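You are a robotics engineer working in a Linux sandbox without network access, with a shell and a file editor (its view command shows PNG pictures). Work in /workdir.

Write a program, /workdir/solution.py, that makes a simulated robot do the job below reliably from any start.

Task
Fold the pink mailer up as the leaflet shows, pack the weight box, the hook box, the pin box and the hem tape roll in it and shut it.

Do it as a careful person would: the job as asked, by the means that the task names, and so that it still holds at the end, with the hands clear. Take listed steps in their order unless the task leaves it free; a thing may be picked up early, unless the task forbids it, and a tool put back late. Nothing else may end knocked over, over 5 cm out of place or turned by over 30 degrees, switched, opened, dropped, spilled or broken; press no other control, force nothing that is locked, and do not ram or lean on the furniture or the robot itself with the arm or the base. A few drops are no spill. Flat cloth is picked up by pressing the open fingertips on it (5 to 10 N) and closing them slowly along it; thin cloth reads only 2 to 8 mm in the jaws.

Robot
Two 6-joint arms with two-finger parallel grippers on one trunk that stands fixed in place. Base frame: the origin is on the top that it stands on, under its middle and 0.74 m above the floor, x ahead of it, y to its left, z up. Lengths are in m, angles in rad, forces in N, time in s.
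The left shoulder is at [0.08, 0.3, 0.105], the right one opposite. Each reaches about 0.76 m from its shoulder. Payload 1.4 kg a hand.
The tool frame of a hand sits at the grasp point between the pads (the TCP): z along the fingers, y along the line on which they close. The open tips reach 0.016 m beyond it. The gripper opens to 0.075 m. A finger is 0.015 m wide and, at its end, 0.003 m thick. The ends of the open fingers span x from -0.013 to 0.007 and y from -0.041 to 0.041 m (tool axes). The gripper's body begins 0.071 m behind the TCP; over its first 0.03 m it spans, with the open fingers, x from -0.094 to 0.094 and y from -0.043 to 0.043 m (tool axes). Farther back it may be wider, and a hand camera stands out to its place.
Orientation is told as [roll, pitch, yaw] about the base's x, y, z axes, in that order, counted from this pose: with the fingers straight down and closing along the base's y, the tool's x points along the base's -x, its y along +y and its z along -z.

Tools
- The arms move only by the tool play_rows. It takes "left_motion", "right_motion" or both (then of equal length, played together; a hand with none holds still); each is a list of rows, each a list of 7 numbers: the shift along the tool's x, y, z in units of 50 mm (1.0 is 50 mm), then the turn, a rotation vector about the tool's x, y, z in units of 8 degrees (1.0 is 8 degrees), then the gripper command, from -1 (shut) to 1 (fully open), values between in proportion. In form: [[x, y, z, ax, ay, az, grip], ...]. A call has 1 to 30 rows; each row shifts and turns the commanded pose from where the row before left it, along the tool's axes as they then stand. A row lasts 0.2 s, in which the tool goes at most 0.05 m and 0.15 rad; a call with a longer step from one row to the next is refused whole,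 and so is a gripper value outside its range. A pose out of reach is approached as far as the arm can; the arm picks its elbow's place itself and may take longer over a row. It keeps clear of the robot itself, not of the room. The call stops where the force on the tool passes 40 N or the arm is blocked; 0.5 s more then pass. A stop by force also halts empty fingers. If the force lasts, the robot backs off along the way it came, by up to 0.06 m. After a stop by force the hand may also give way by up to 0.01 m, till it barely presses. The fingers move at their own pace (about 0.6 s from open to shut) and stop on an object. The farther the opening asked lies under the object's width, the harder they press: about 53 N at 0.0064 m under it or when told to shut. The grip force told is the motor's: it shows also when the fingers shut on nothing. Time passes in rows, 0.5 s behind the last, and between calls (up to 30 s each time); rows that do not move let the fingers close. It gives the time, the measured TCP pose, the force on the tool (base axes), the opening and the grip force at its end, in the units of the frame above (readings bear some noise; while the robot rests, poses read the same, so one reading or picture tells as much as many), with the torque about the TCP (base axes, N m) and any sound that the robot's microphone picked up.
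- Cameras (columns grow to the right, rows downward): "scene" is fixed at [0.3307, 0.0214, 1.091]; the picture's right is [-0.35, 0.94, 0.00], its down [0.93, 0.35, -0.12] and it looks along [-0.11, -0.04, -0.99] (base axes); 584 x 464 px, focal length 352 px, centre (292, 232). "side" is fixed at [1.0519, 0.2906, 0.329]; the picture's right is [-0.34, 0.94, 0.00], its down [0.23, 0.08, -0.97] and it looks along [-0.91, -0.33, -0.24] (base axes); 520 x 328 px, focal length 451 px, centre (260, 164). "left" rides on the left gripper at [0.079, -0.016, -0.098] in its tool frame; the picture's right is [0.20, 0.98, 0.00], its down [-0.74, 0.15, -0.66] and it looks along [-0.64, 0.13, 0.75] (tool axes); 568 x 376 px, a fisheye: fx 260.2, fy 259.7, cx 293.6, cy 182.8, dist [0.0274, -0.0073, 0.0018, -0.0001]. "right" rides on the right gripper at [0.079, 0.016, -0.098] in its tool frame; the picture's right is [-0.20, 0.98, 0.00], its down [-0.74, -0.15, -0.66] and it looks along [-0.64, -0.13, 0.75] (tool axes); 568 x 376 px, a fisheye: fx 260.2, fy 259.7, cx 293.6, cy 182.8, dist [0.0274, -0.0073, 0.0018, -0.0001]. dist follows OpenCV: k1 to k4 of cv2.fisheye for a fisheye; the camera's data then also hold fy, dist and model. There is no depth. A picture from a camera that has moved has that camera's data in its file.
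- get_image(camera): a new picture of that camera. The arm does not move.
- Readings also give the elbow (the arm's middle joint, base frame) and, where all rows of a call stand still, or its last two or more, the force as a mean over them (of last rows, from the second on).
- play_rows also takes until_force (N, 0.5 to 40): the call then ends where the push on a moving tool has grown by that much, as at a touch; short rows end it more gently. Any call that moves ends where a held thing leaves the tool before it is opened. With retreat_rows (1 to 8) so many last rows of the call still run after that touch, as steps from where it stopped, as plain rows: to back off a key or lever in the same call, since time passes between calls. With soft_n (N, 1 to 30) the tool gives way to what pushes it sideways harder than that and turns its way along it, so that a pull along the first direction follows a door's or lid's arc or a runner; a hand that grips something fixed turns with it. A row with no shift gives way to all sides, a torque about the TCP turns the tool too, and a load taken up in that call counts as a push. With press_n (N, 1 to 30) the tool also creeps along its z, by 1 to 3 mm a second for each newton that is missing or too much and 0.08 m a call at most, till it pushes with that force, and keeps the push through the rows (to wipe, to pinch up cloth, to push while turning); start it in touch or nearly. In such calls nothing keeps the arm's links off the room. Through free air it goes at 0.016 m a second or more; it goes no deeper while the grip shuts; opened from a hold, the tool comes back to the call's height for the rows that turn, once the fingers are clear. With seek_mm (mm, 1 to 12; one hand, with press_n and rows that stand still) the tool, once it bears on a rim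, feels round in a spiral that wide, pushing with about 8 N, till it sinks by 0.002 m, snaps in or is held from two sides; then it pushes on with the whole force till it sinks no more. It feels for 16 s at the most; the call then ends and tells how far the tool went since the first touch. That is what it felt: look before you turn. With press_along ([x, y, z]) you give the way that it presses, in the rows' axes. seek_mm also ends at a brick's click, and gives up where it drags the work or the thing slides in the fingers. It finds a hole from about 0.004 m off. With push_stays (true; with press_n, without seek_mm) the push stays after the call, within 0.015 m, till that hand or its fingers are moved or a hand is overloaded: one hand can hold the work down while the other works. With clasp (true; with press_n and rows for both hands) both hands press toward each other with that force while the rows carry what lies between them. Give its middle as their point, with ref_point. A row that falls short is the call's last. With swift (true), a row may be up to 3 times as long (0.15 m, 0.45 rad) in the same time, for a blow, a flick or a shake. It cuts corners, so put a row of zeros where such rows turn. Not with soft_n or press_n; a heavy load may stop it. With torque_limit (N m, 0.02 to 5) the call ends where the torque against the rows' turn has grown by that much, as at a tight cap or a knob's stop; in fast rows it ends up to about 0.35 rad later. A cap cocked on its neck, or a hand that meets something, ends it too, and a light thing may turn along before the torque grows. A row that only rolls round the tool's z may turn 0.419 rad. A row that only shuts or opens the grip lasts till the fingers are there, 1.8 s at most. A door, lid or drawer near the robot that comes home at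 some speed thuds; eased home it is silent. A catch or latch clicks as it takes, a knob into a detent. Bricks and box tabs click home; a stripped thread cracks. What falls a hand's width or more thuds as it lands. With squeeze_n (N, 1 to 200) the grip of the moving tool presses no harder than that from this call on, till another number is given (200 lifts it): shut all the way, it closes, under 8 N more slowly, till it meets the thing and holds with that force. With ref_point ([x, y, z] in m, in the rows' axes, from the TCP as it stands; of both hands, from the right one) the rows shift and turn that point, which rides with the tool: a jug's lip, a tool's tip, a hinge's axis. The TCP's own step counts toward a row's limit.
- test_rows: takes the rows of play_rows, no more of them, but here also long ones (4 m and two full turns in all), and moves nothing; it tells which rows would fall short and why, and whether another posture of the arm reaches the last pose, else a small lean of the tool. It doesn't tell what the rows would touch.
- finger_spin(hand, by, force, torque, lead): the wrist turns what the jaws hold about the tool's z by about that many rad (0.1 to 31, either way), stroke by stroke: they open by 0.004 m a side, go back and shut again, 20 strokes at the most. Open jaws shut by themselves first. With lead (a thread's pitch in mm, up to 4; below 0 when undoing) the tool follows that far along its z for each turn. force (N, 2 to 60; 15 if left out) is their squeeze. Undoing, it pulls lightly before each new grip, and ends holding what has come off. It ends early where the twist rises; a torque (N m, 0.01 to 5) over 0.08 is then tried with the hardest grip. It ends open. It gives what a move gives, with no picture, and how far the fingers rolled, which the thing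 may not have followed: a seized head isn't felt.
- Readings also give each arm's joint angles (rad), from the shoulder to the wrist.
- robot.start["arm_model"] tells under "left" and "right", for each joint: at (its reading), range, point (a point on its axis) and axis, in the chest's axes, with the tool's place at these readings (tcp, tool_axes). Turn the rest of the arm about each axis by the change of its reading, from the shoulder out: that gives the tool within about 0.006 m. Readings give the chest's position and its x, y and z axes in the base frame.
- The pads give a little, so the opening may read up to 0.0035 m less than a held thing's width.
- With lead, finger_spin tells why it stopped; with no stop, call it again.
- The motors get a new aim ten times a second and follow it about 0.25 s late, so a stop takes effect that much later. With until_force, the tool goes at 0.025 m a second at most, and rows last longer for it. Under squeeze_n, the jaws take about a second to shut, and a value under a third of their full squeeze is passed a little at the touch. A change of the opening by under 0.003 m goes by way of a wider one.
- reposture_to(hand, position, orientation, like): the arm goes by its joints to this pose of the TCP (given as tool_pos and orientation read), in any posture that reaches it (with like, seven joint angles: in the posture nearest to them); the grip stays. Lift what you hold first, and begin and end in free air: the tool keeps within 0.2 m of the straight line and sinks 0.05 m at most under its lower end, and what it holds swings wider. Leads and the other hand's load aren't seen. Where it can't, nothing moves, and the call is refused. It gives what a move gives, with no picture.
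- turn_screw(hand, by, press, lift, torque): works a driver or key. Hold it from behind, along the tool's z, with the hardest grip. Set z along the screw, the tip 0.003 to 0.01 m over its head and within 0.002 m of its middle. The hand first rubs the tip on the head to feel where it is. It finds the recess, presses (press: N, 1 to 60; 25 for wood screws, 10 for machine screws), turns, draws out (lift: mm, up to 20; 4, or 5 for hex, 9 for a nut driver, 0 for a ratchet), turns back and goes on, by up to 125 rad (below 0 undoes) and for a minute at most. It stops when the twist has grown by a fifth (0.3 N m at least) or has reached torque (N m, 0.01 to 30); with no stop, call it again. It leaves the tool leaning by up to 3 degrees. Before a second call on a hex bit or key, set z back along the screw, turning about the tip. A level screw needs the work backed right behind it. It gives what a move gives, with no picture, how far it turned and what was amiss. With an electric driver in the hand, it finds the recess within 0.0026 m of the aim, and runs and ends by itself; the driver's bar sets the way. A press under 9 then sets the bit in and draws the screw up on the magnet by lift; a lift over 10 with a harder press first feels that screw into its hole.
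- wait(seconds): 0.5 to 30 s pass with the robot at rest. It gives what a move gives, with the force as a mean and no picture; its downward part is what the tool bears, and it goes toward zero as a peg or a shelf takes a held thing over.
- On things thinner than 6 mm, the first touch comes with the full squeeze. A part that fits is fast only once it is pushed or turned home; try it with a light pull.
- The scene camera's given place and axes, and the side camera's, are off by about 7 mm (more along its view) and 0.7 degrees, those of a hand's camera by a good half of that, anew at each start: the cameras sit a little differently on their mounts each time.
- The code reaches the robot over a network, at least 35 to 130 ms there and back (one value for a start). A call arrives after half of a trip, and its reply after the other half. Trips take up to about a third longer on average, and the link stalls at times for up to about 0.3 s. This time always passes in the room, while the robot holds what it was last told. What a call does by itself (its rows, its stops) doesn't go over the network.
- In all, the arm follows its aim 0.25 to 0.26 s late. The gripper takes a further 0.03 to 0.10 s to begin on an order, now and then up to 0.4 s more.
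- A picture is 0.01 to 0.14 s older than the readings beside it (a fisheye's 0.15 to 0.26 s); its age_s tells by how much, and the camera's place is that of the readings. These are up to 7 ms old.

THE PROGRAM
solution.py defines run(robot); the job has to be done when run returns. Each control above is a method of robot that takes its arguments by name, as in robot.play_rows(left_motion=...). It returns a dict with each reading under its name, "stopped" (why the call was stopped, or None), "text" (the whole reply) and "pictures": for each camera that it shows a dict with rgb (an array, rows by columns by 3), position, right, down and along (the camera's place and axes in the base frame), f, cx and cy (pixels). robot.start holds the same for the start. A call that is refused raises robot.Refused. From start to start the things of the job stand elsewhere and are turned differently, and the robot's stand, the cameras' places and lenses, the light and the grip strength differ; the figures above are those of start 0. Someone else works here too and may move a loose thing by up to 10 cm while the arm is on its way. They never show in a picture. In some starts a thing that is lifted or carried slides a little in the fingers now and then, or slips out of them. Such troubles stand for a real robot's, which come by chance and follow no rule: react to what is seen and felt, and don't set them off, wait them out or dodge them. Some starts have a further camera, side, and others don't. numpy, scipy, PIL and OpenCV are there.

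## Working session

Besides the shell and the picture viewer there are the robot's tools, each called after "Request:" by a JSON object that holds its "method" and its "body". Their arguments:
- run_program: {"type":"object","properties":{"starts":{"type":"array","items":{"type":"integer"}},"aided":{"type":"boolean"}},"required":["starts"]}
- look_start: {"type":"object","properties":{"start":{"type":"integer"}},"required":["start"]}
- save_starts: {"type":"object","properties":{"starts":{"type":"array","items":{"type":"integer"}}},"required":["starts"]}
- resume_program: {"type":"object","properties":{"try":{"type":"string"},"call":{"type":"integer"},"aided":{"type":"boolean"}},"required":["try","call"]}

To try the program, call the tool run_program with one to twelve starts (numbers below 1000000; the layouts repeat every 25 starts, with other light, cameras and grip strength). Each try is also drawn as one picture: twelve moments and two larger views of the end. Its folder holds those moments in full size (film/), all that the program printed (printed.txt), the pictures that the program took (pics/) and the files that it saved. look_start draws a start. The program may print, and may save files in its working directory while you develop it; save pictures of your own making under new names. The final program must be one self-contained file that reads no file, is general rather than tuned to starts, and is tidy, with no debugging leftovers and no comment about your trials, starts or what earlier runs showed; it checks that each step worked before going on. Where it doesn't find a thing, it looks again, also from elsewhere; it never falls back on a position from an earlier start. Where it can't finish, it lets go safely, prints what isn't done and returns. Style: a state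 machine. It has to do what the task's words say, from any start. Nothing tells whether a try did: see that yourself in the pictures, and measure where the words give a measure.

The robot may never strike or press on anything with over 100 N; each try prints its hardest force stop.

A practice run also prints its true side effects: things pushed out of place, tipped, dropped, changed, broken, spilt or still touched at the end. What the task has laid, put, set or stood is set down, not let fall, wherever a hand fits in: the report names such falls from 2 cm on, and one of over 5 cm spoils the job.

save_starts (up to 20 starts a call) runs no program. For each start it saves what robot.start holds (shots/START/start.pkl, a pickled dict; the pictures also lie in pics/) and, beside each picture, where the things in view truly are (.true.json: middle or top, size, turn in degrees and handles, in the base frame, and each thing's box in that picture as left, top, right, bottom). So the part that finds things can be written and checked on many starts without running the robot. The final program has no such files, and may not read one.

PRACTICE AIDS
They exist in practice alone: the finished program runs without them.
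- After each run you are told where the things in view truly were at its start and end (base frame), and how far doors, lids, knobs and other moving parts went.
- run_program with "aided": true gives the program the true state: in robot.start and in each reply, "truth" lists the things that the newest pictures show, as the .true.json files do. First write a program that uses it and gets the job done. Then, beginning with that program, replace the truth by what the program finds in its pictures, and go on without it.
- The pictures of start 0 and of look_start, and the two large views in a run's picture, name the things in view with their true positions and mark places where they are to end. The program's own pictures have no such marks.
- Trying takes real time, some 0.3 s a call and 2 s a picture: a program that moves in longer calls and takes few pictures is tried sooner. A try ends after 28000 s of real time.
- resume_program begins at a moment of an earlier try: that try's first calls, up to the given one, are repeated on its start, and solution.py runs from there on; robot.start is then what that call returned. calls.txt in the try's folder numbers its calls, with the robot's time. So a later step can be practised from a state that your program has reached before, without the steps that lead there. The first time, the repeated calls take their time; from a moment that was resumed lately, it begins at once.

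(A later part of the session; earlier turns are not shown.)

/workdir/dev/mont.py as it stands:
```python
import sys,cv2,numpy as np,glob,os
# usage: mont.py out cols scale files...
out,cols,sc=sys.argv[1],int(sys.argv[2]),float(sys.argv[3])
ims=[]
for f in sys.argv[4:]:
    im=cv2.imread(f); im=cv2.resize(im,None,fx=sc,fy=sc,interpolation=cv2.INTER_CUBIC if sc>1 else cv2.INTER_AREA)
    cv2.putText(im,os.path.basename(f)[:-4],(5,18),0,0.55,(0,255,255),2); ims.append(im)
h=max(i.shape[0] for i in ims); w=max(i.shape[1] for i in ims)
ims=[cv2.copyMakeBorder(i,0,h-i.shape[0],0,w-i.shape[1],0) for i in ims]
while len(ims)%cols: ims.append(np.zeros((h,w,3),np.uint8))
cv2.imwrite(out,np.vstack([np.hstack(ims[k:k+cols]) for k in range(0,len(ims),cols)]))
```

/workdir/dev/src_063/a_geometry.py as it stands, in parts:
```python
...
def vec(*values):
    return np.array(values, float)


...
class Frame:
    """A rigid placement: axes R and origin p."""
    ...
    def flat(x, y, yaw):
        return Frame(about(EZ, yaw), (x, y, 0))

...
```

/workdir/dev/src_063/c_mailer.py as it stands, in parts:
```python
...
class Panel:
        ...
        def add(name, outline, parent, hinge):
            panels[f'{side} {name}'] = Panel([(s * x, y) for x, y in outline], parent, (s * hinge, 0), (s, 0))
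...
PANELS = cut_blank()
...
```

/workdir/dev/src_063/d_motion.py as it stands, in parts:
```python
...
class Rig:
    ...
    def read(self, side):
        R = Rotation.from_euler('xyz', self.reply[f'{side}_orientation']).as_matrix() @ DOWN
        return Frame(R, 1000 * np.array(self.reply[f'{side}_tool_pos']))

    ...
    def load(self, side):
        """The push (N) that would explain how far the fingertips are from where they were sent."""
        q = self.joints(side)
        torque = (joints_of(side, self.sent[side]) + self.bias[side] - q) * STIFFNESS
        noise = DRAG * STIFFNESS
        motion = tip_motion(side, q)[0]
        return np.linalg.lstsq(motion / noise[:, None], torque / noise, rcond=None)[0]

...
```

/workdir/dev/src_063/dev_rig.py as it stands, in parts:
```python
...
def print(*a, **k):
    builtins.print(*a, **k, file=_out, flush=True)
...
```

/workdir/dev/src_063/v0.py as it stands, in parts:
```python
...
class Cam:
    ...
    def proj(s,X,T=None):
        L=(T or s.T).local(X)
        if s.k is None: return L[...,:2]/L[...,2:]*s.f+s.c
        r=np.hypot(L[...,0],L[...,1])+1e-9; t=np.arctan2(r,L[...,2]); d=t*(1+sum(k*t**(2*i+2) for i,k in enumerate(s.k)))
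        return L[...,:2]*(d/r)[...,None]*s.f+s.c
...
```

View /workdir/dev/v.png

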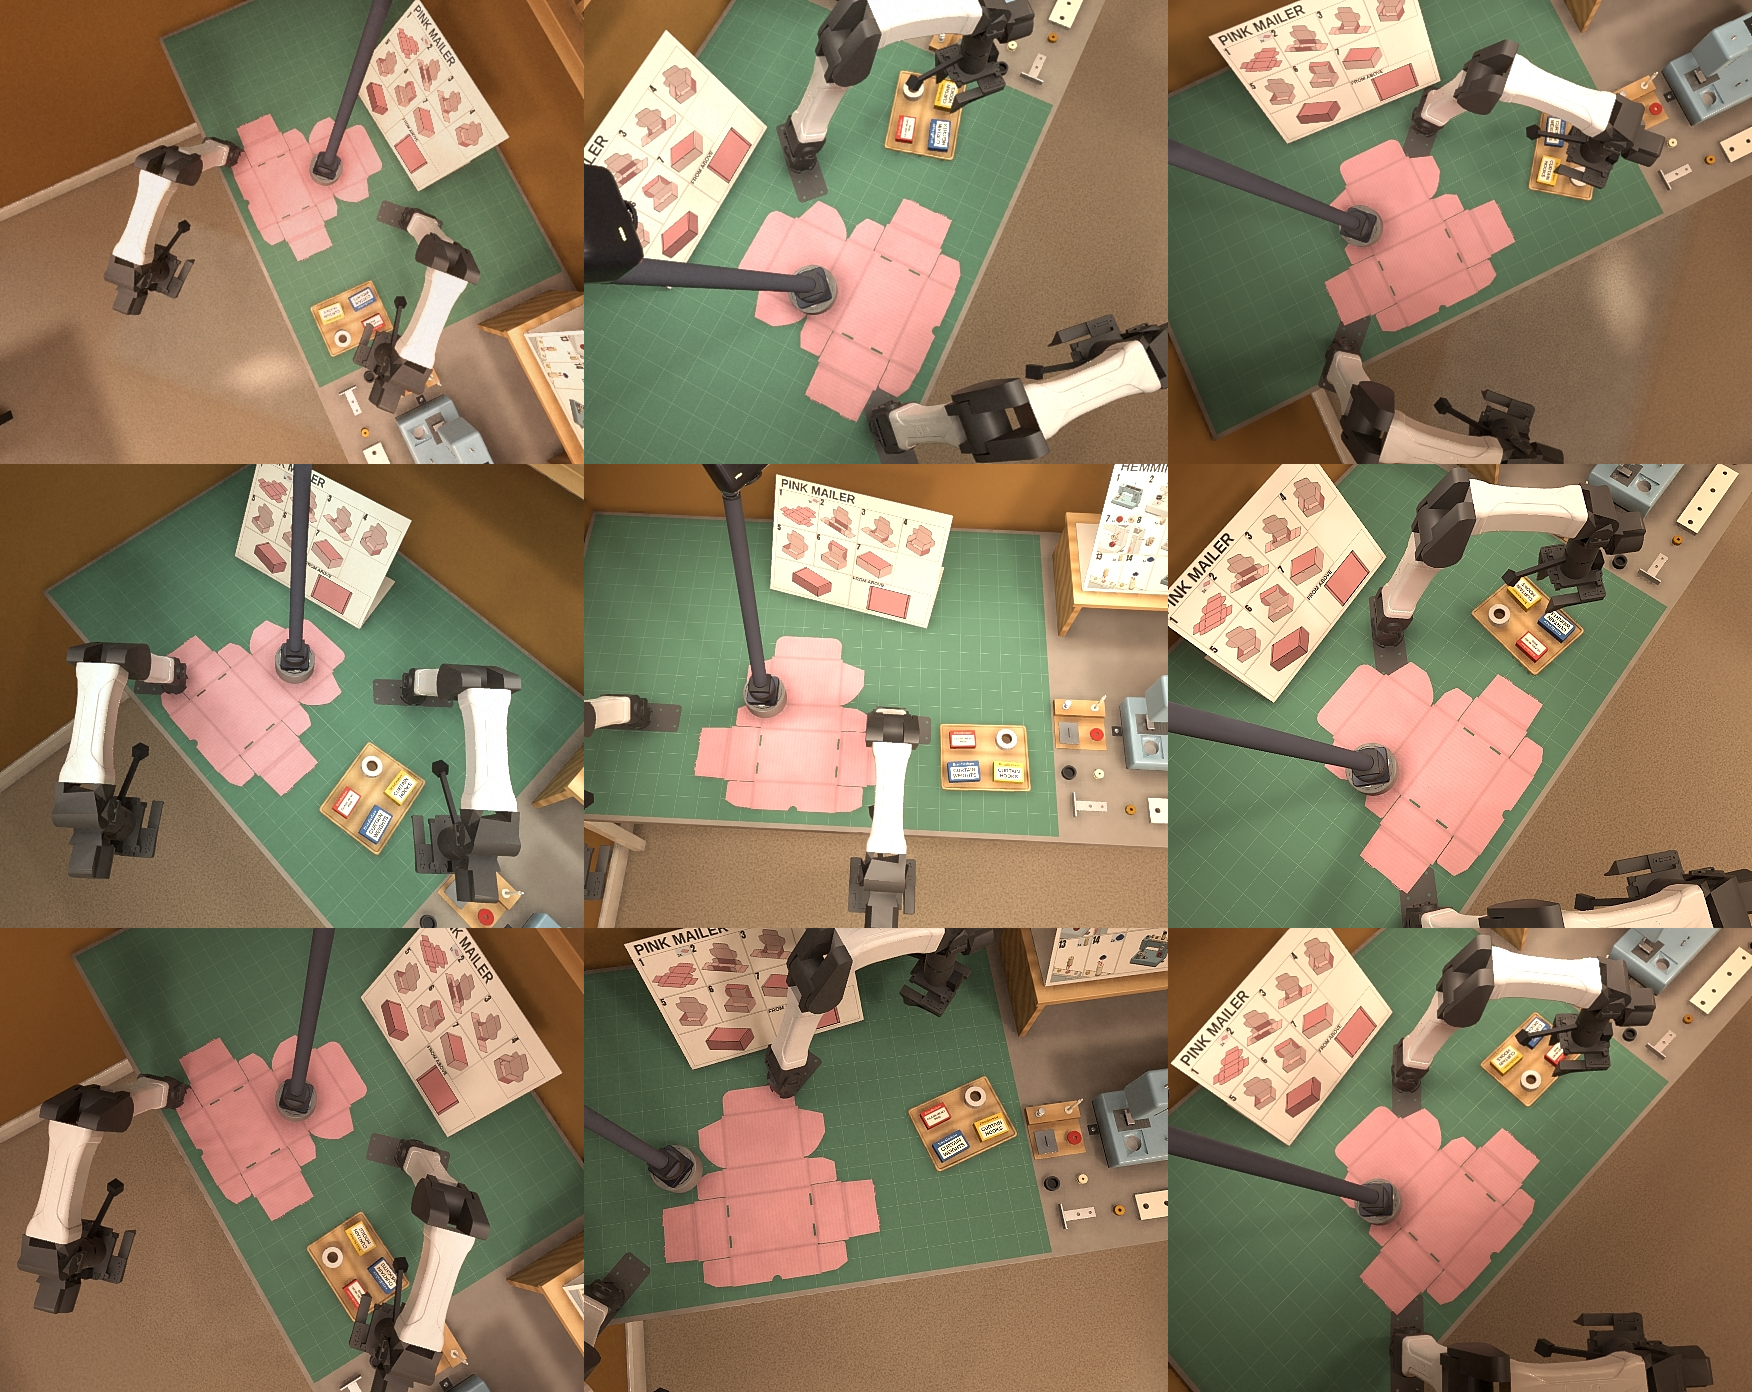

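```bash
cd /workdir; ls runs/024_start6/pics | grep png | head -40 | tr '\n' ' '; python3 dev/mont.py dev/v.png 3 0.8 $(ls runs/024_start6/pics/*.png | sed -n '5p;8p;11p;14p;17p;20p'); python3 dev/mont.py dev/v2.png 3 1 runs/052_start4/film/0[0258]* runs/063_start4/film/00* runs/061_start4/film/01*; cat src/x1.py | head -5; grep -n "def main" -A32 runs/024_start6/solution.py
```

```text
000_left.png 000_right.png 000_scene.png 000_side.png 004_right.png 008_right.png 012_right.png 015_right.png 019_right.png 022_right.png 027_right.png 031_right.png 035_right.png 036_scene.png 041_right.png 046_right.png 053_left.png 057_left.png 061_left.png 065_left.png 068_left.png 072_left.png 075_left.png 079_left.png 082_left.png 083_scene.png 087_left.png 091_left.png def tip_pose(R,point): return Frame(R,point-R@TIP)
def main(spy):
    rig=Rig(spy); M=spy.mailer(); rs=np.random.default_rng(1); F=M.frame
    t=spy.things['notions order tray']; tray=(Frame.flat(t['centre'][0]*1e3,t['centre'][1]*1e3,t['yaw']),vec(-105,-82,0),vec(105,82,30))
    blocks=[tray,(F@Frame.flat(0,480,0),vec(-250,-110,0),vec(250,90,280))]
562:def main(spy):
563-    rig=Rig(spy); M=spy.mailer(); rs=np.random.default_rng(1); F=M.frame
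564-    t=spy.things['notions order tray']; tray=(Frame.flat(t['centre'][0]*1e3,t['centre'][1]*1e3,t['yaw']),vec(-105,-82,0),vec(105,82,30))
565-    blocks=[tray,(F@Frame.flat(0,480,0),vec(-250,-110,0),vec(250,90,280))]
566-    for side in ('right','left'):
567-        done=0
568-        while done<9:
569-            R=lean(rs.uniform(-180,180),rs.uniform(0,45),rs.uniform(-180,180)); p=vec(rs.uniform(120,450),rs.uniform(-250,250),rs.uniform(30,170))
570-            T=Frame(R,p); q,room=solve_joints(side,R,p)
571-            if room[0]<.1 or min(g[0] for g in rig.clearance(side,q,75,blocks))<40: continue
572-            c=T([79,0,-98]); a=R@unit([-.64,-.13*MIRROR[side],.75])
573-            if a[2]>-.6 or np.linalg.norm(M.frame.local(c-a*c[2]/a[2])[:2]-[30,-20])>70 or c[2]<130: continue
574-            rig.travel(side,T,75 if done%3 else 0,blocks,30); e=rig.read(side).p-p; rig.rest(.5); spy.get_image(camera=side); done+=1
575-            print(side,np.degrees(rig.joints(side)-q[0]).round(2).tolist(),e,rig.read(side).p-p)
576-        spy.get_image(camera='scene')
577-        for P in (F([50,-50,0]),F([20,-95,0]) if side=="right" else F([-30,-40,0]) if F.yaw>60 else F([120,-40,0])):
578-            h=np.degrees(np.arctan2(*(P-BASE[side])[1::-1])); R=lean(h,5,h+90 if side=="right" else h+180)
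579-            rig.travel(side,tip_pose(R,P+EZ*28),0,blocks); rig.move(side,[Aim(tip_pose(R,P-EZ*4),0,SLOW),Aim(tip_pose(R,P-EZ*4),0,SLOW,(0,0,-8))]); spy.tell('touch'); print('   ',rig.pose(side)(TIP)-P,rig.load(side),rig.reply[side+'_wrist_force'])
580-            LOG.append(dict(name='touch',n=spy.n,side=side,last=spy.last)); spy.get_image(camera=side)
581-            rig.move(side,[Aim(tip_pose(R,P+EZ*35),0)])
582-        if side=='right': rig.travel(side,Frame(DOWN,(400,-300,120)),75,blocks,30)
```

View /workdir/dev/v.png

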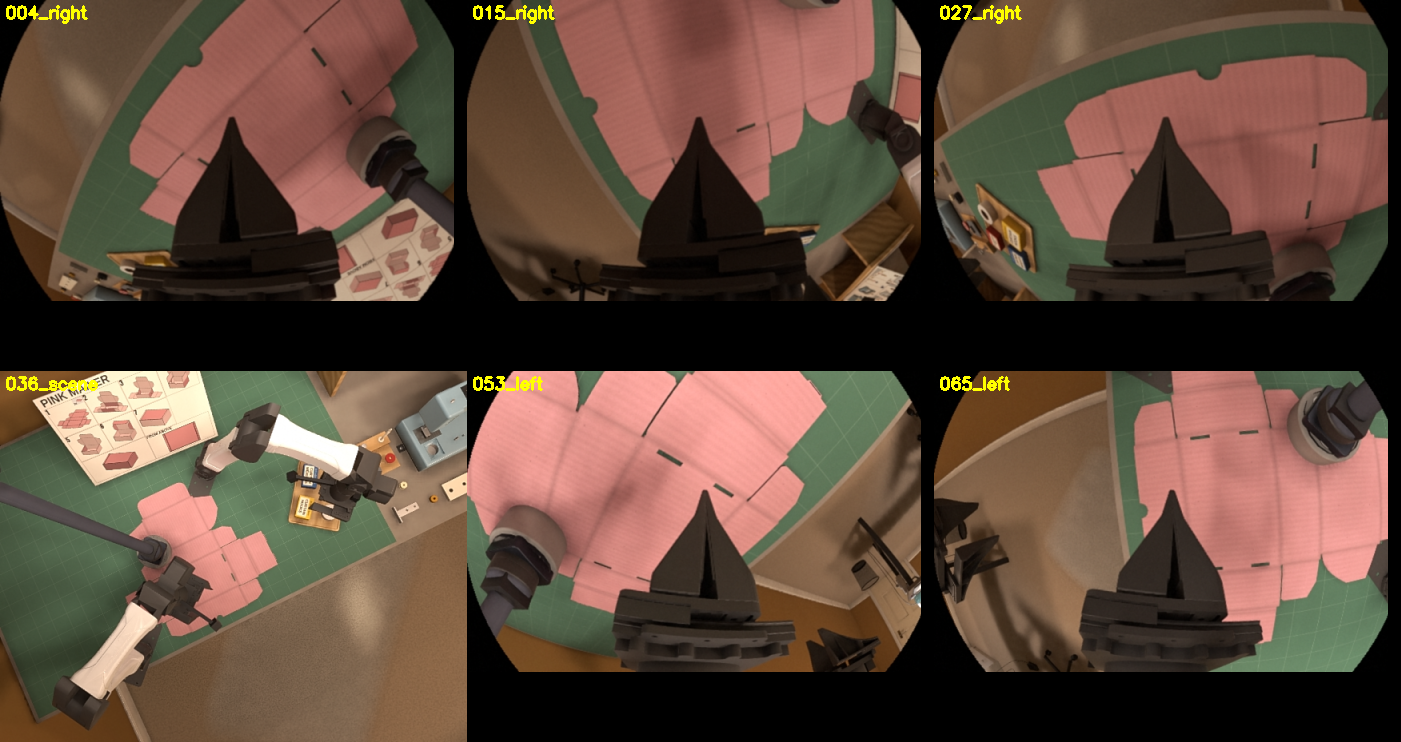

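View /workdir/dev/v2.png

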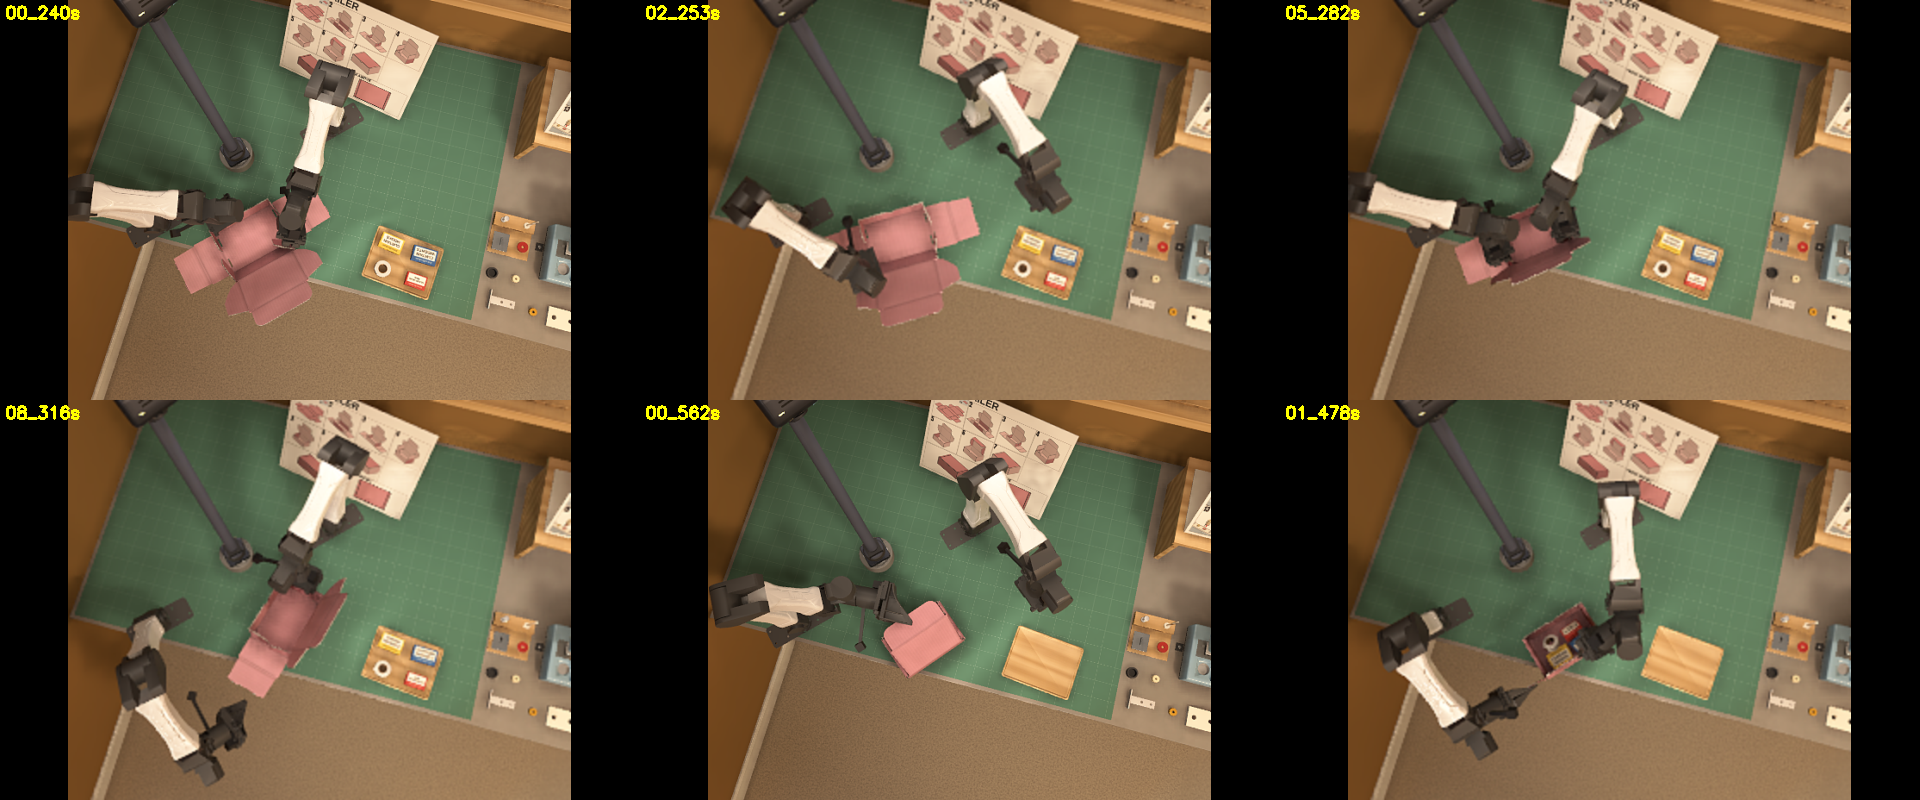

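```bash
cd /workdir; python3 - <<'E'
import pickle,numpy as np,cv2,json,glob
L=pickle.load(open('runs/063_start4/log.pkl','rb')); print([ (e['name'],list(e['r'].get('pictures') or [])) for e in L[:4]])
L=pickle.load(open('runs/024_start6/log.pkl','rb')); e=[e for e in L if e['name']=='get_image'][0]; print(e['r'].keys(), e['r']['text'][:300])
S={}
for n in range(25):
    for f in glob.glob(f'shots/{n}/pics/*.true.json'):
        for t in json.load(open(f))['things']: S.setdefault(t['name'],set()).add(tuple(t.get('size',())))
for k,v in S.items(): print(k,list(v)[:3])
ims=[]
for n in (1,6,13,22,24,19):
    s=pickle.load(open(f'shots/{n}/start.pkl','rb')); ims.append(s['pictures']['left']['rgb'])
cv2.imwrite('dev/v.png',np.vstack([np.hstack(ims[i:i+3]) for i in (0,3)])[...,::-1])
E
```

```text
[('start', []), ('play_rows', []), ('play_rows', []), ('play_rows', [])]
dict_keys(['stopped', 'text', 'taken', 'truth', 'pictures']) taken
pink mailer [(0.196, 0.128, 0.003)]
weight box [(0.072, 0.046, 0.018)]
pink mailer inside [(0.152, 0.101)]
hook box [(0.068, 0.046, 0.02)]
pin box [(0.06, 0.04, 0.018)]
hem tape roll [(0.048, 0.048, 0.02)]
notions order tray [(0.205, 0.16, 0.009)]
bobbin cover [(0.046, 0.054, 0.012)]
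thread guide post [(0.016, 0.016, 0.037)]
bobbin case [(0.032, 0.032, 0.014)]
pin rack [(0.12, 0.12, 0.018)]
spool felt [(0.032, 0.032, 0.005)]
spool pin [(0.018, 0.018, 0.087)]
wound bobbin [(0.02, 0.02, 0.012)]
hem guide [(0.078, 0.056, 0.016)]
pink mailer right front ear [()]
pink mailer right inner wall [()]
pink mailer front wall [()]
pink mailer left front ear [()]
leaflet [(0.42, 0.193, 0.265)]
pink mailer left outer wall [()]
pink mailer left wall top [()]
pink mailer left inner wall [()]
pink mailer right lid wing [()]
pink mailer right wall top [()]
pink mailer right back ear [()]
pink mailer right outer wall [()]
pink mailer back wall [()]
```

View /workdir/dev/v.png

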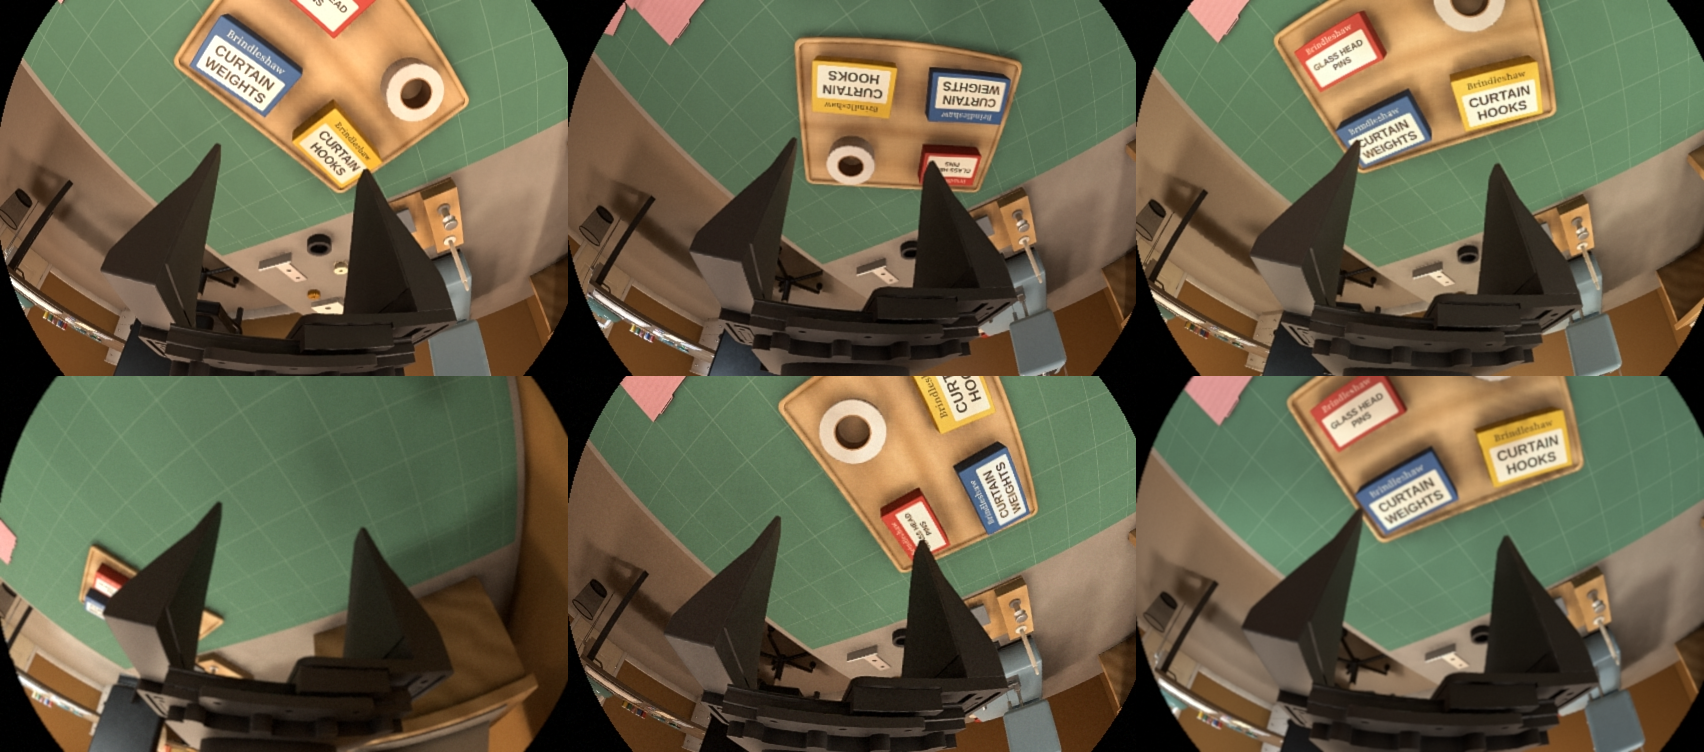

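```bash
cd /workdir/src; python3 - <<'E'
exec(open('v0.py').read().split("if __name__")[0])
im=cv2.imread('../pics/ortho.png'); print(im.shape)
for p in PANELS.values():
    uv=np.c_[(p.outline[:,0]+250)/.333,(325-p.outline[:,1])/.333]; cv2.polylines(im,[np.round(uv*16).astype('i4')],True,(255,255,0),1,cv2.LINE_AA,4)
cv2.imwrite('../dev/v.png',im[:,700:])
import pickle
for n in (0,1,6,8,11,13,17,22,24):
    s=pickle.load(open(f'../shots/{n}/start.pkl','rb')); c=Cam(s['pictures']['scene']); import json
    t=[t for t in json.load(open(f'../shots/{n}/pics/000_scene.true.json'))['things'] if t['name']=='pink mailer'][0]; F=Frame.flat(t['centre'][0]*1e3,t['centre'][1]*1e3,t['yaw'])
    def col(P):
        u,v=c.proj(P).round().astype(int); x=np.median(c.rgb[max(v-2,0):v+3,max(u-2,0):u+3].reshape(-1,3),0); l=np.log(x+8); return '%3d %3d %3d m%5.2f r%5.2f'%(*x,l[0]+l[2]-2*l[1],l[0]-l[2])
    print(n,'pink',col(F([40,-20,3])),'| mat',col(F([200,-130,0])),'| floor',col(F([100,-260,0])),'| post',col(vec(0,0,250)))
E
```

```text
(1397, 1502, 3)
0 pink 243 174 162 m 0.25 r 0.39 | mat 126 147 111 m-0.41 r 0.12 | floor 161 128  99 m-0.02 r 0.46 | post 102  83  82 m 0.18 r 0.20
1 pink 255 191 180 m 0.22 r 0.34 | mat 109 144 108 m-0.53 r 0.01 | floor 142 112  83 m-0.05 r 0.50 | post 252 177 167 m 0.28 r 0.40
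6 pink 232 148 136 m 0.35 r 0.51 | mat  90 111  81 m-0.48 r 0.10 | floor 116  93  72 m-0.03 r 0.44 | post  82  73  73 m 0.11 r 0.11
8 pink 242 177 172 m 0.27 r 0.33 | mat 103 141 109 m-0.54 r-0.05 | floor 127 104  80 m-0.05 r 0.43 | post  76  72  76 m 0.10 r 0.00
11 pink 255 200 185 m 0.16 r 0.31 | mat 255 255 255 m 0.00 r 0.00 | floor 181 144 106 m-0.07 r 0.51 | post 103  91  91 m 0.11 r 0.11
13 pink 255 177 161 m 0.26 r 0.44 | mat 104 129  92 m-0.52 r 0.11 | floor 154 116  81 m-0.06 r 0.60 | post 255 179 164 m 0.26 r 0.42
17 pink 212 134 123 m 0.36 r 0.52 | mat  90 111  83 m-0.46 r 0.07 | floor 137 104  77 m-0.02 r 0.53 | post  70  61  60 m 0.11 r 0.14
22 pink 229 145 131 m 0.34 r 0.53 | mat  97 119  87 m-0.48 r 0.10 | floor 145 110  81 m-0.02 r 0.54 | post  70  84  62 m-0.44 r 0.11
24 pink 219 136 120 m 0.34 r 0.57 | mat  82  99  70 m-0.49 r 0.14 | floor 112  81  55 m-0.05 r 0.64 | post  73  60  58 m 0.15 r 0.20
```

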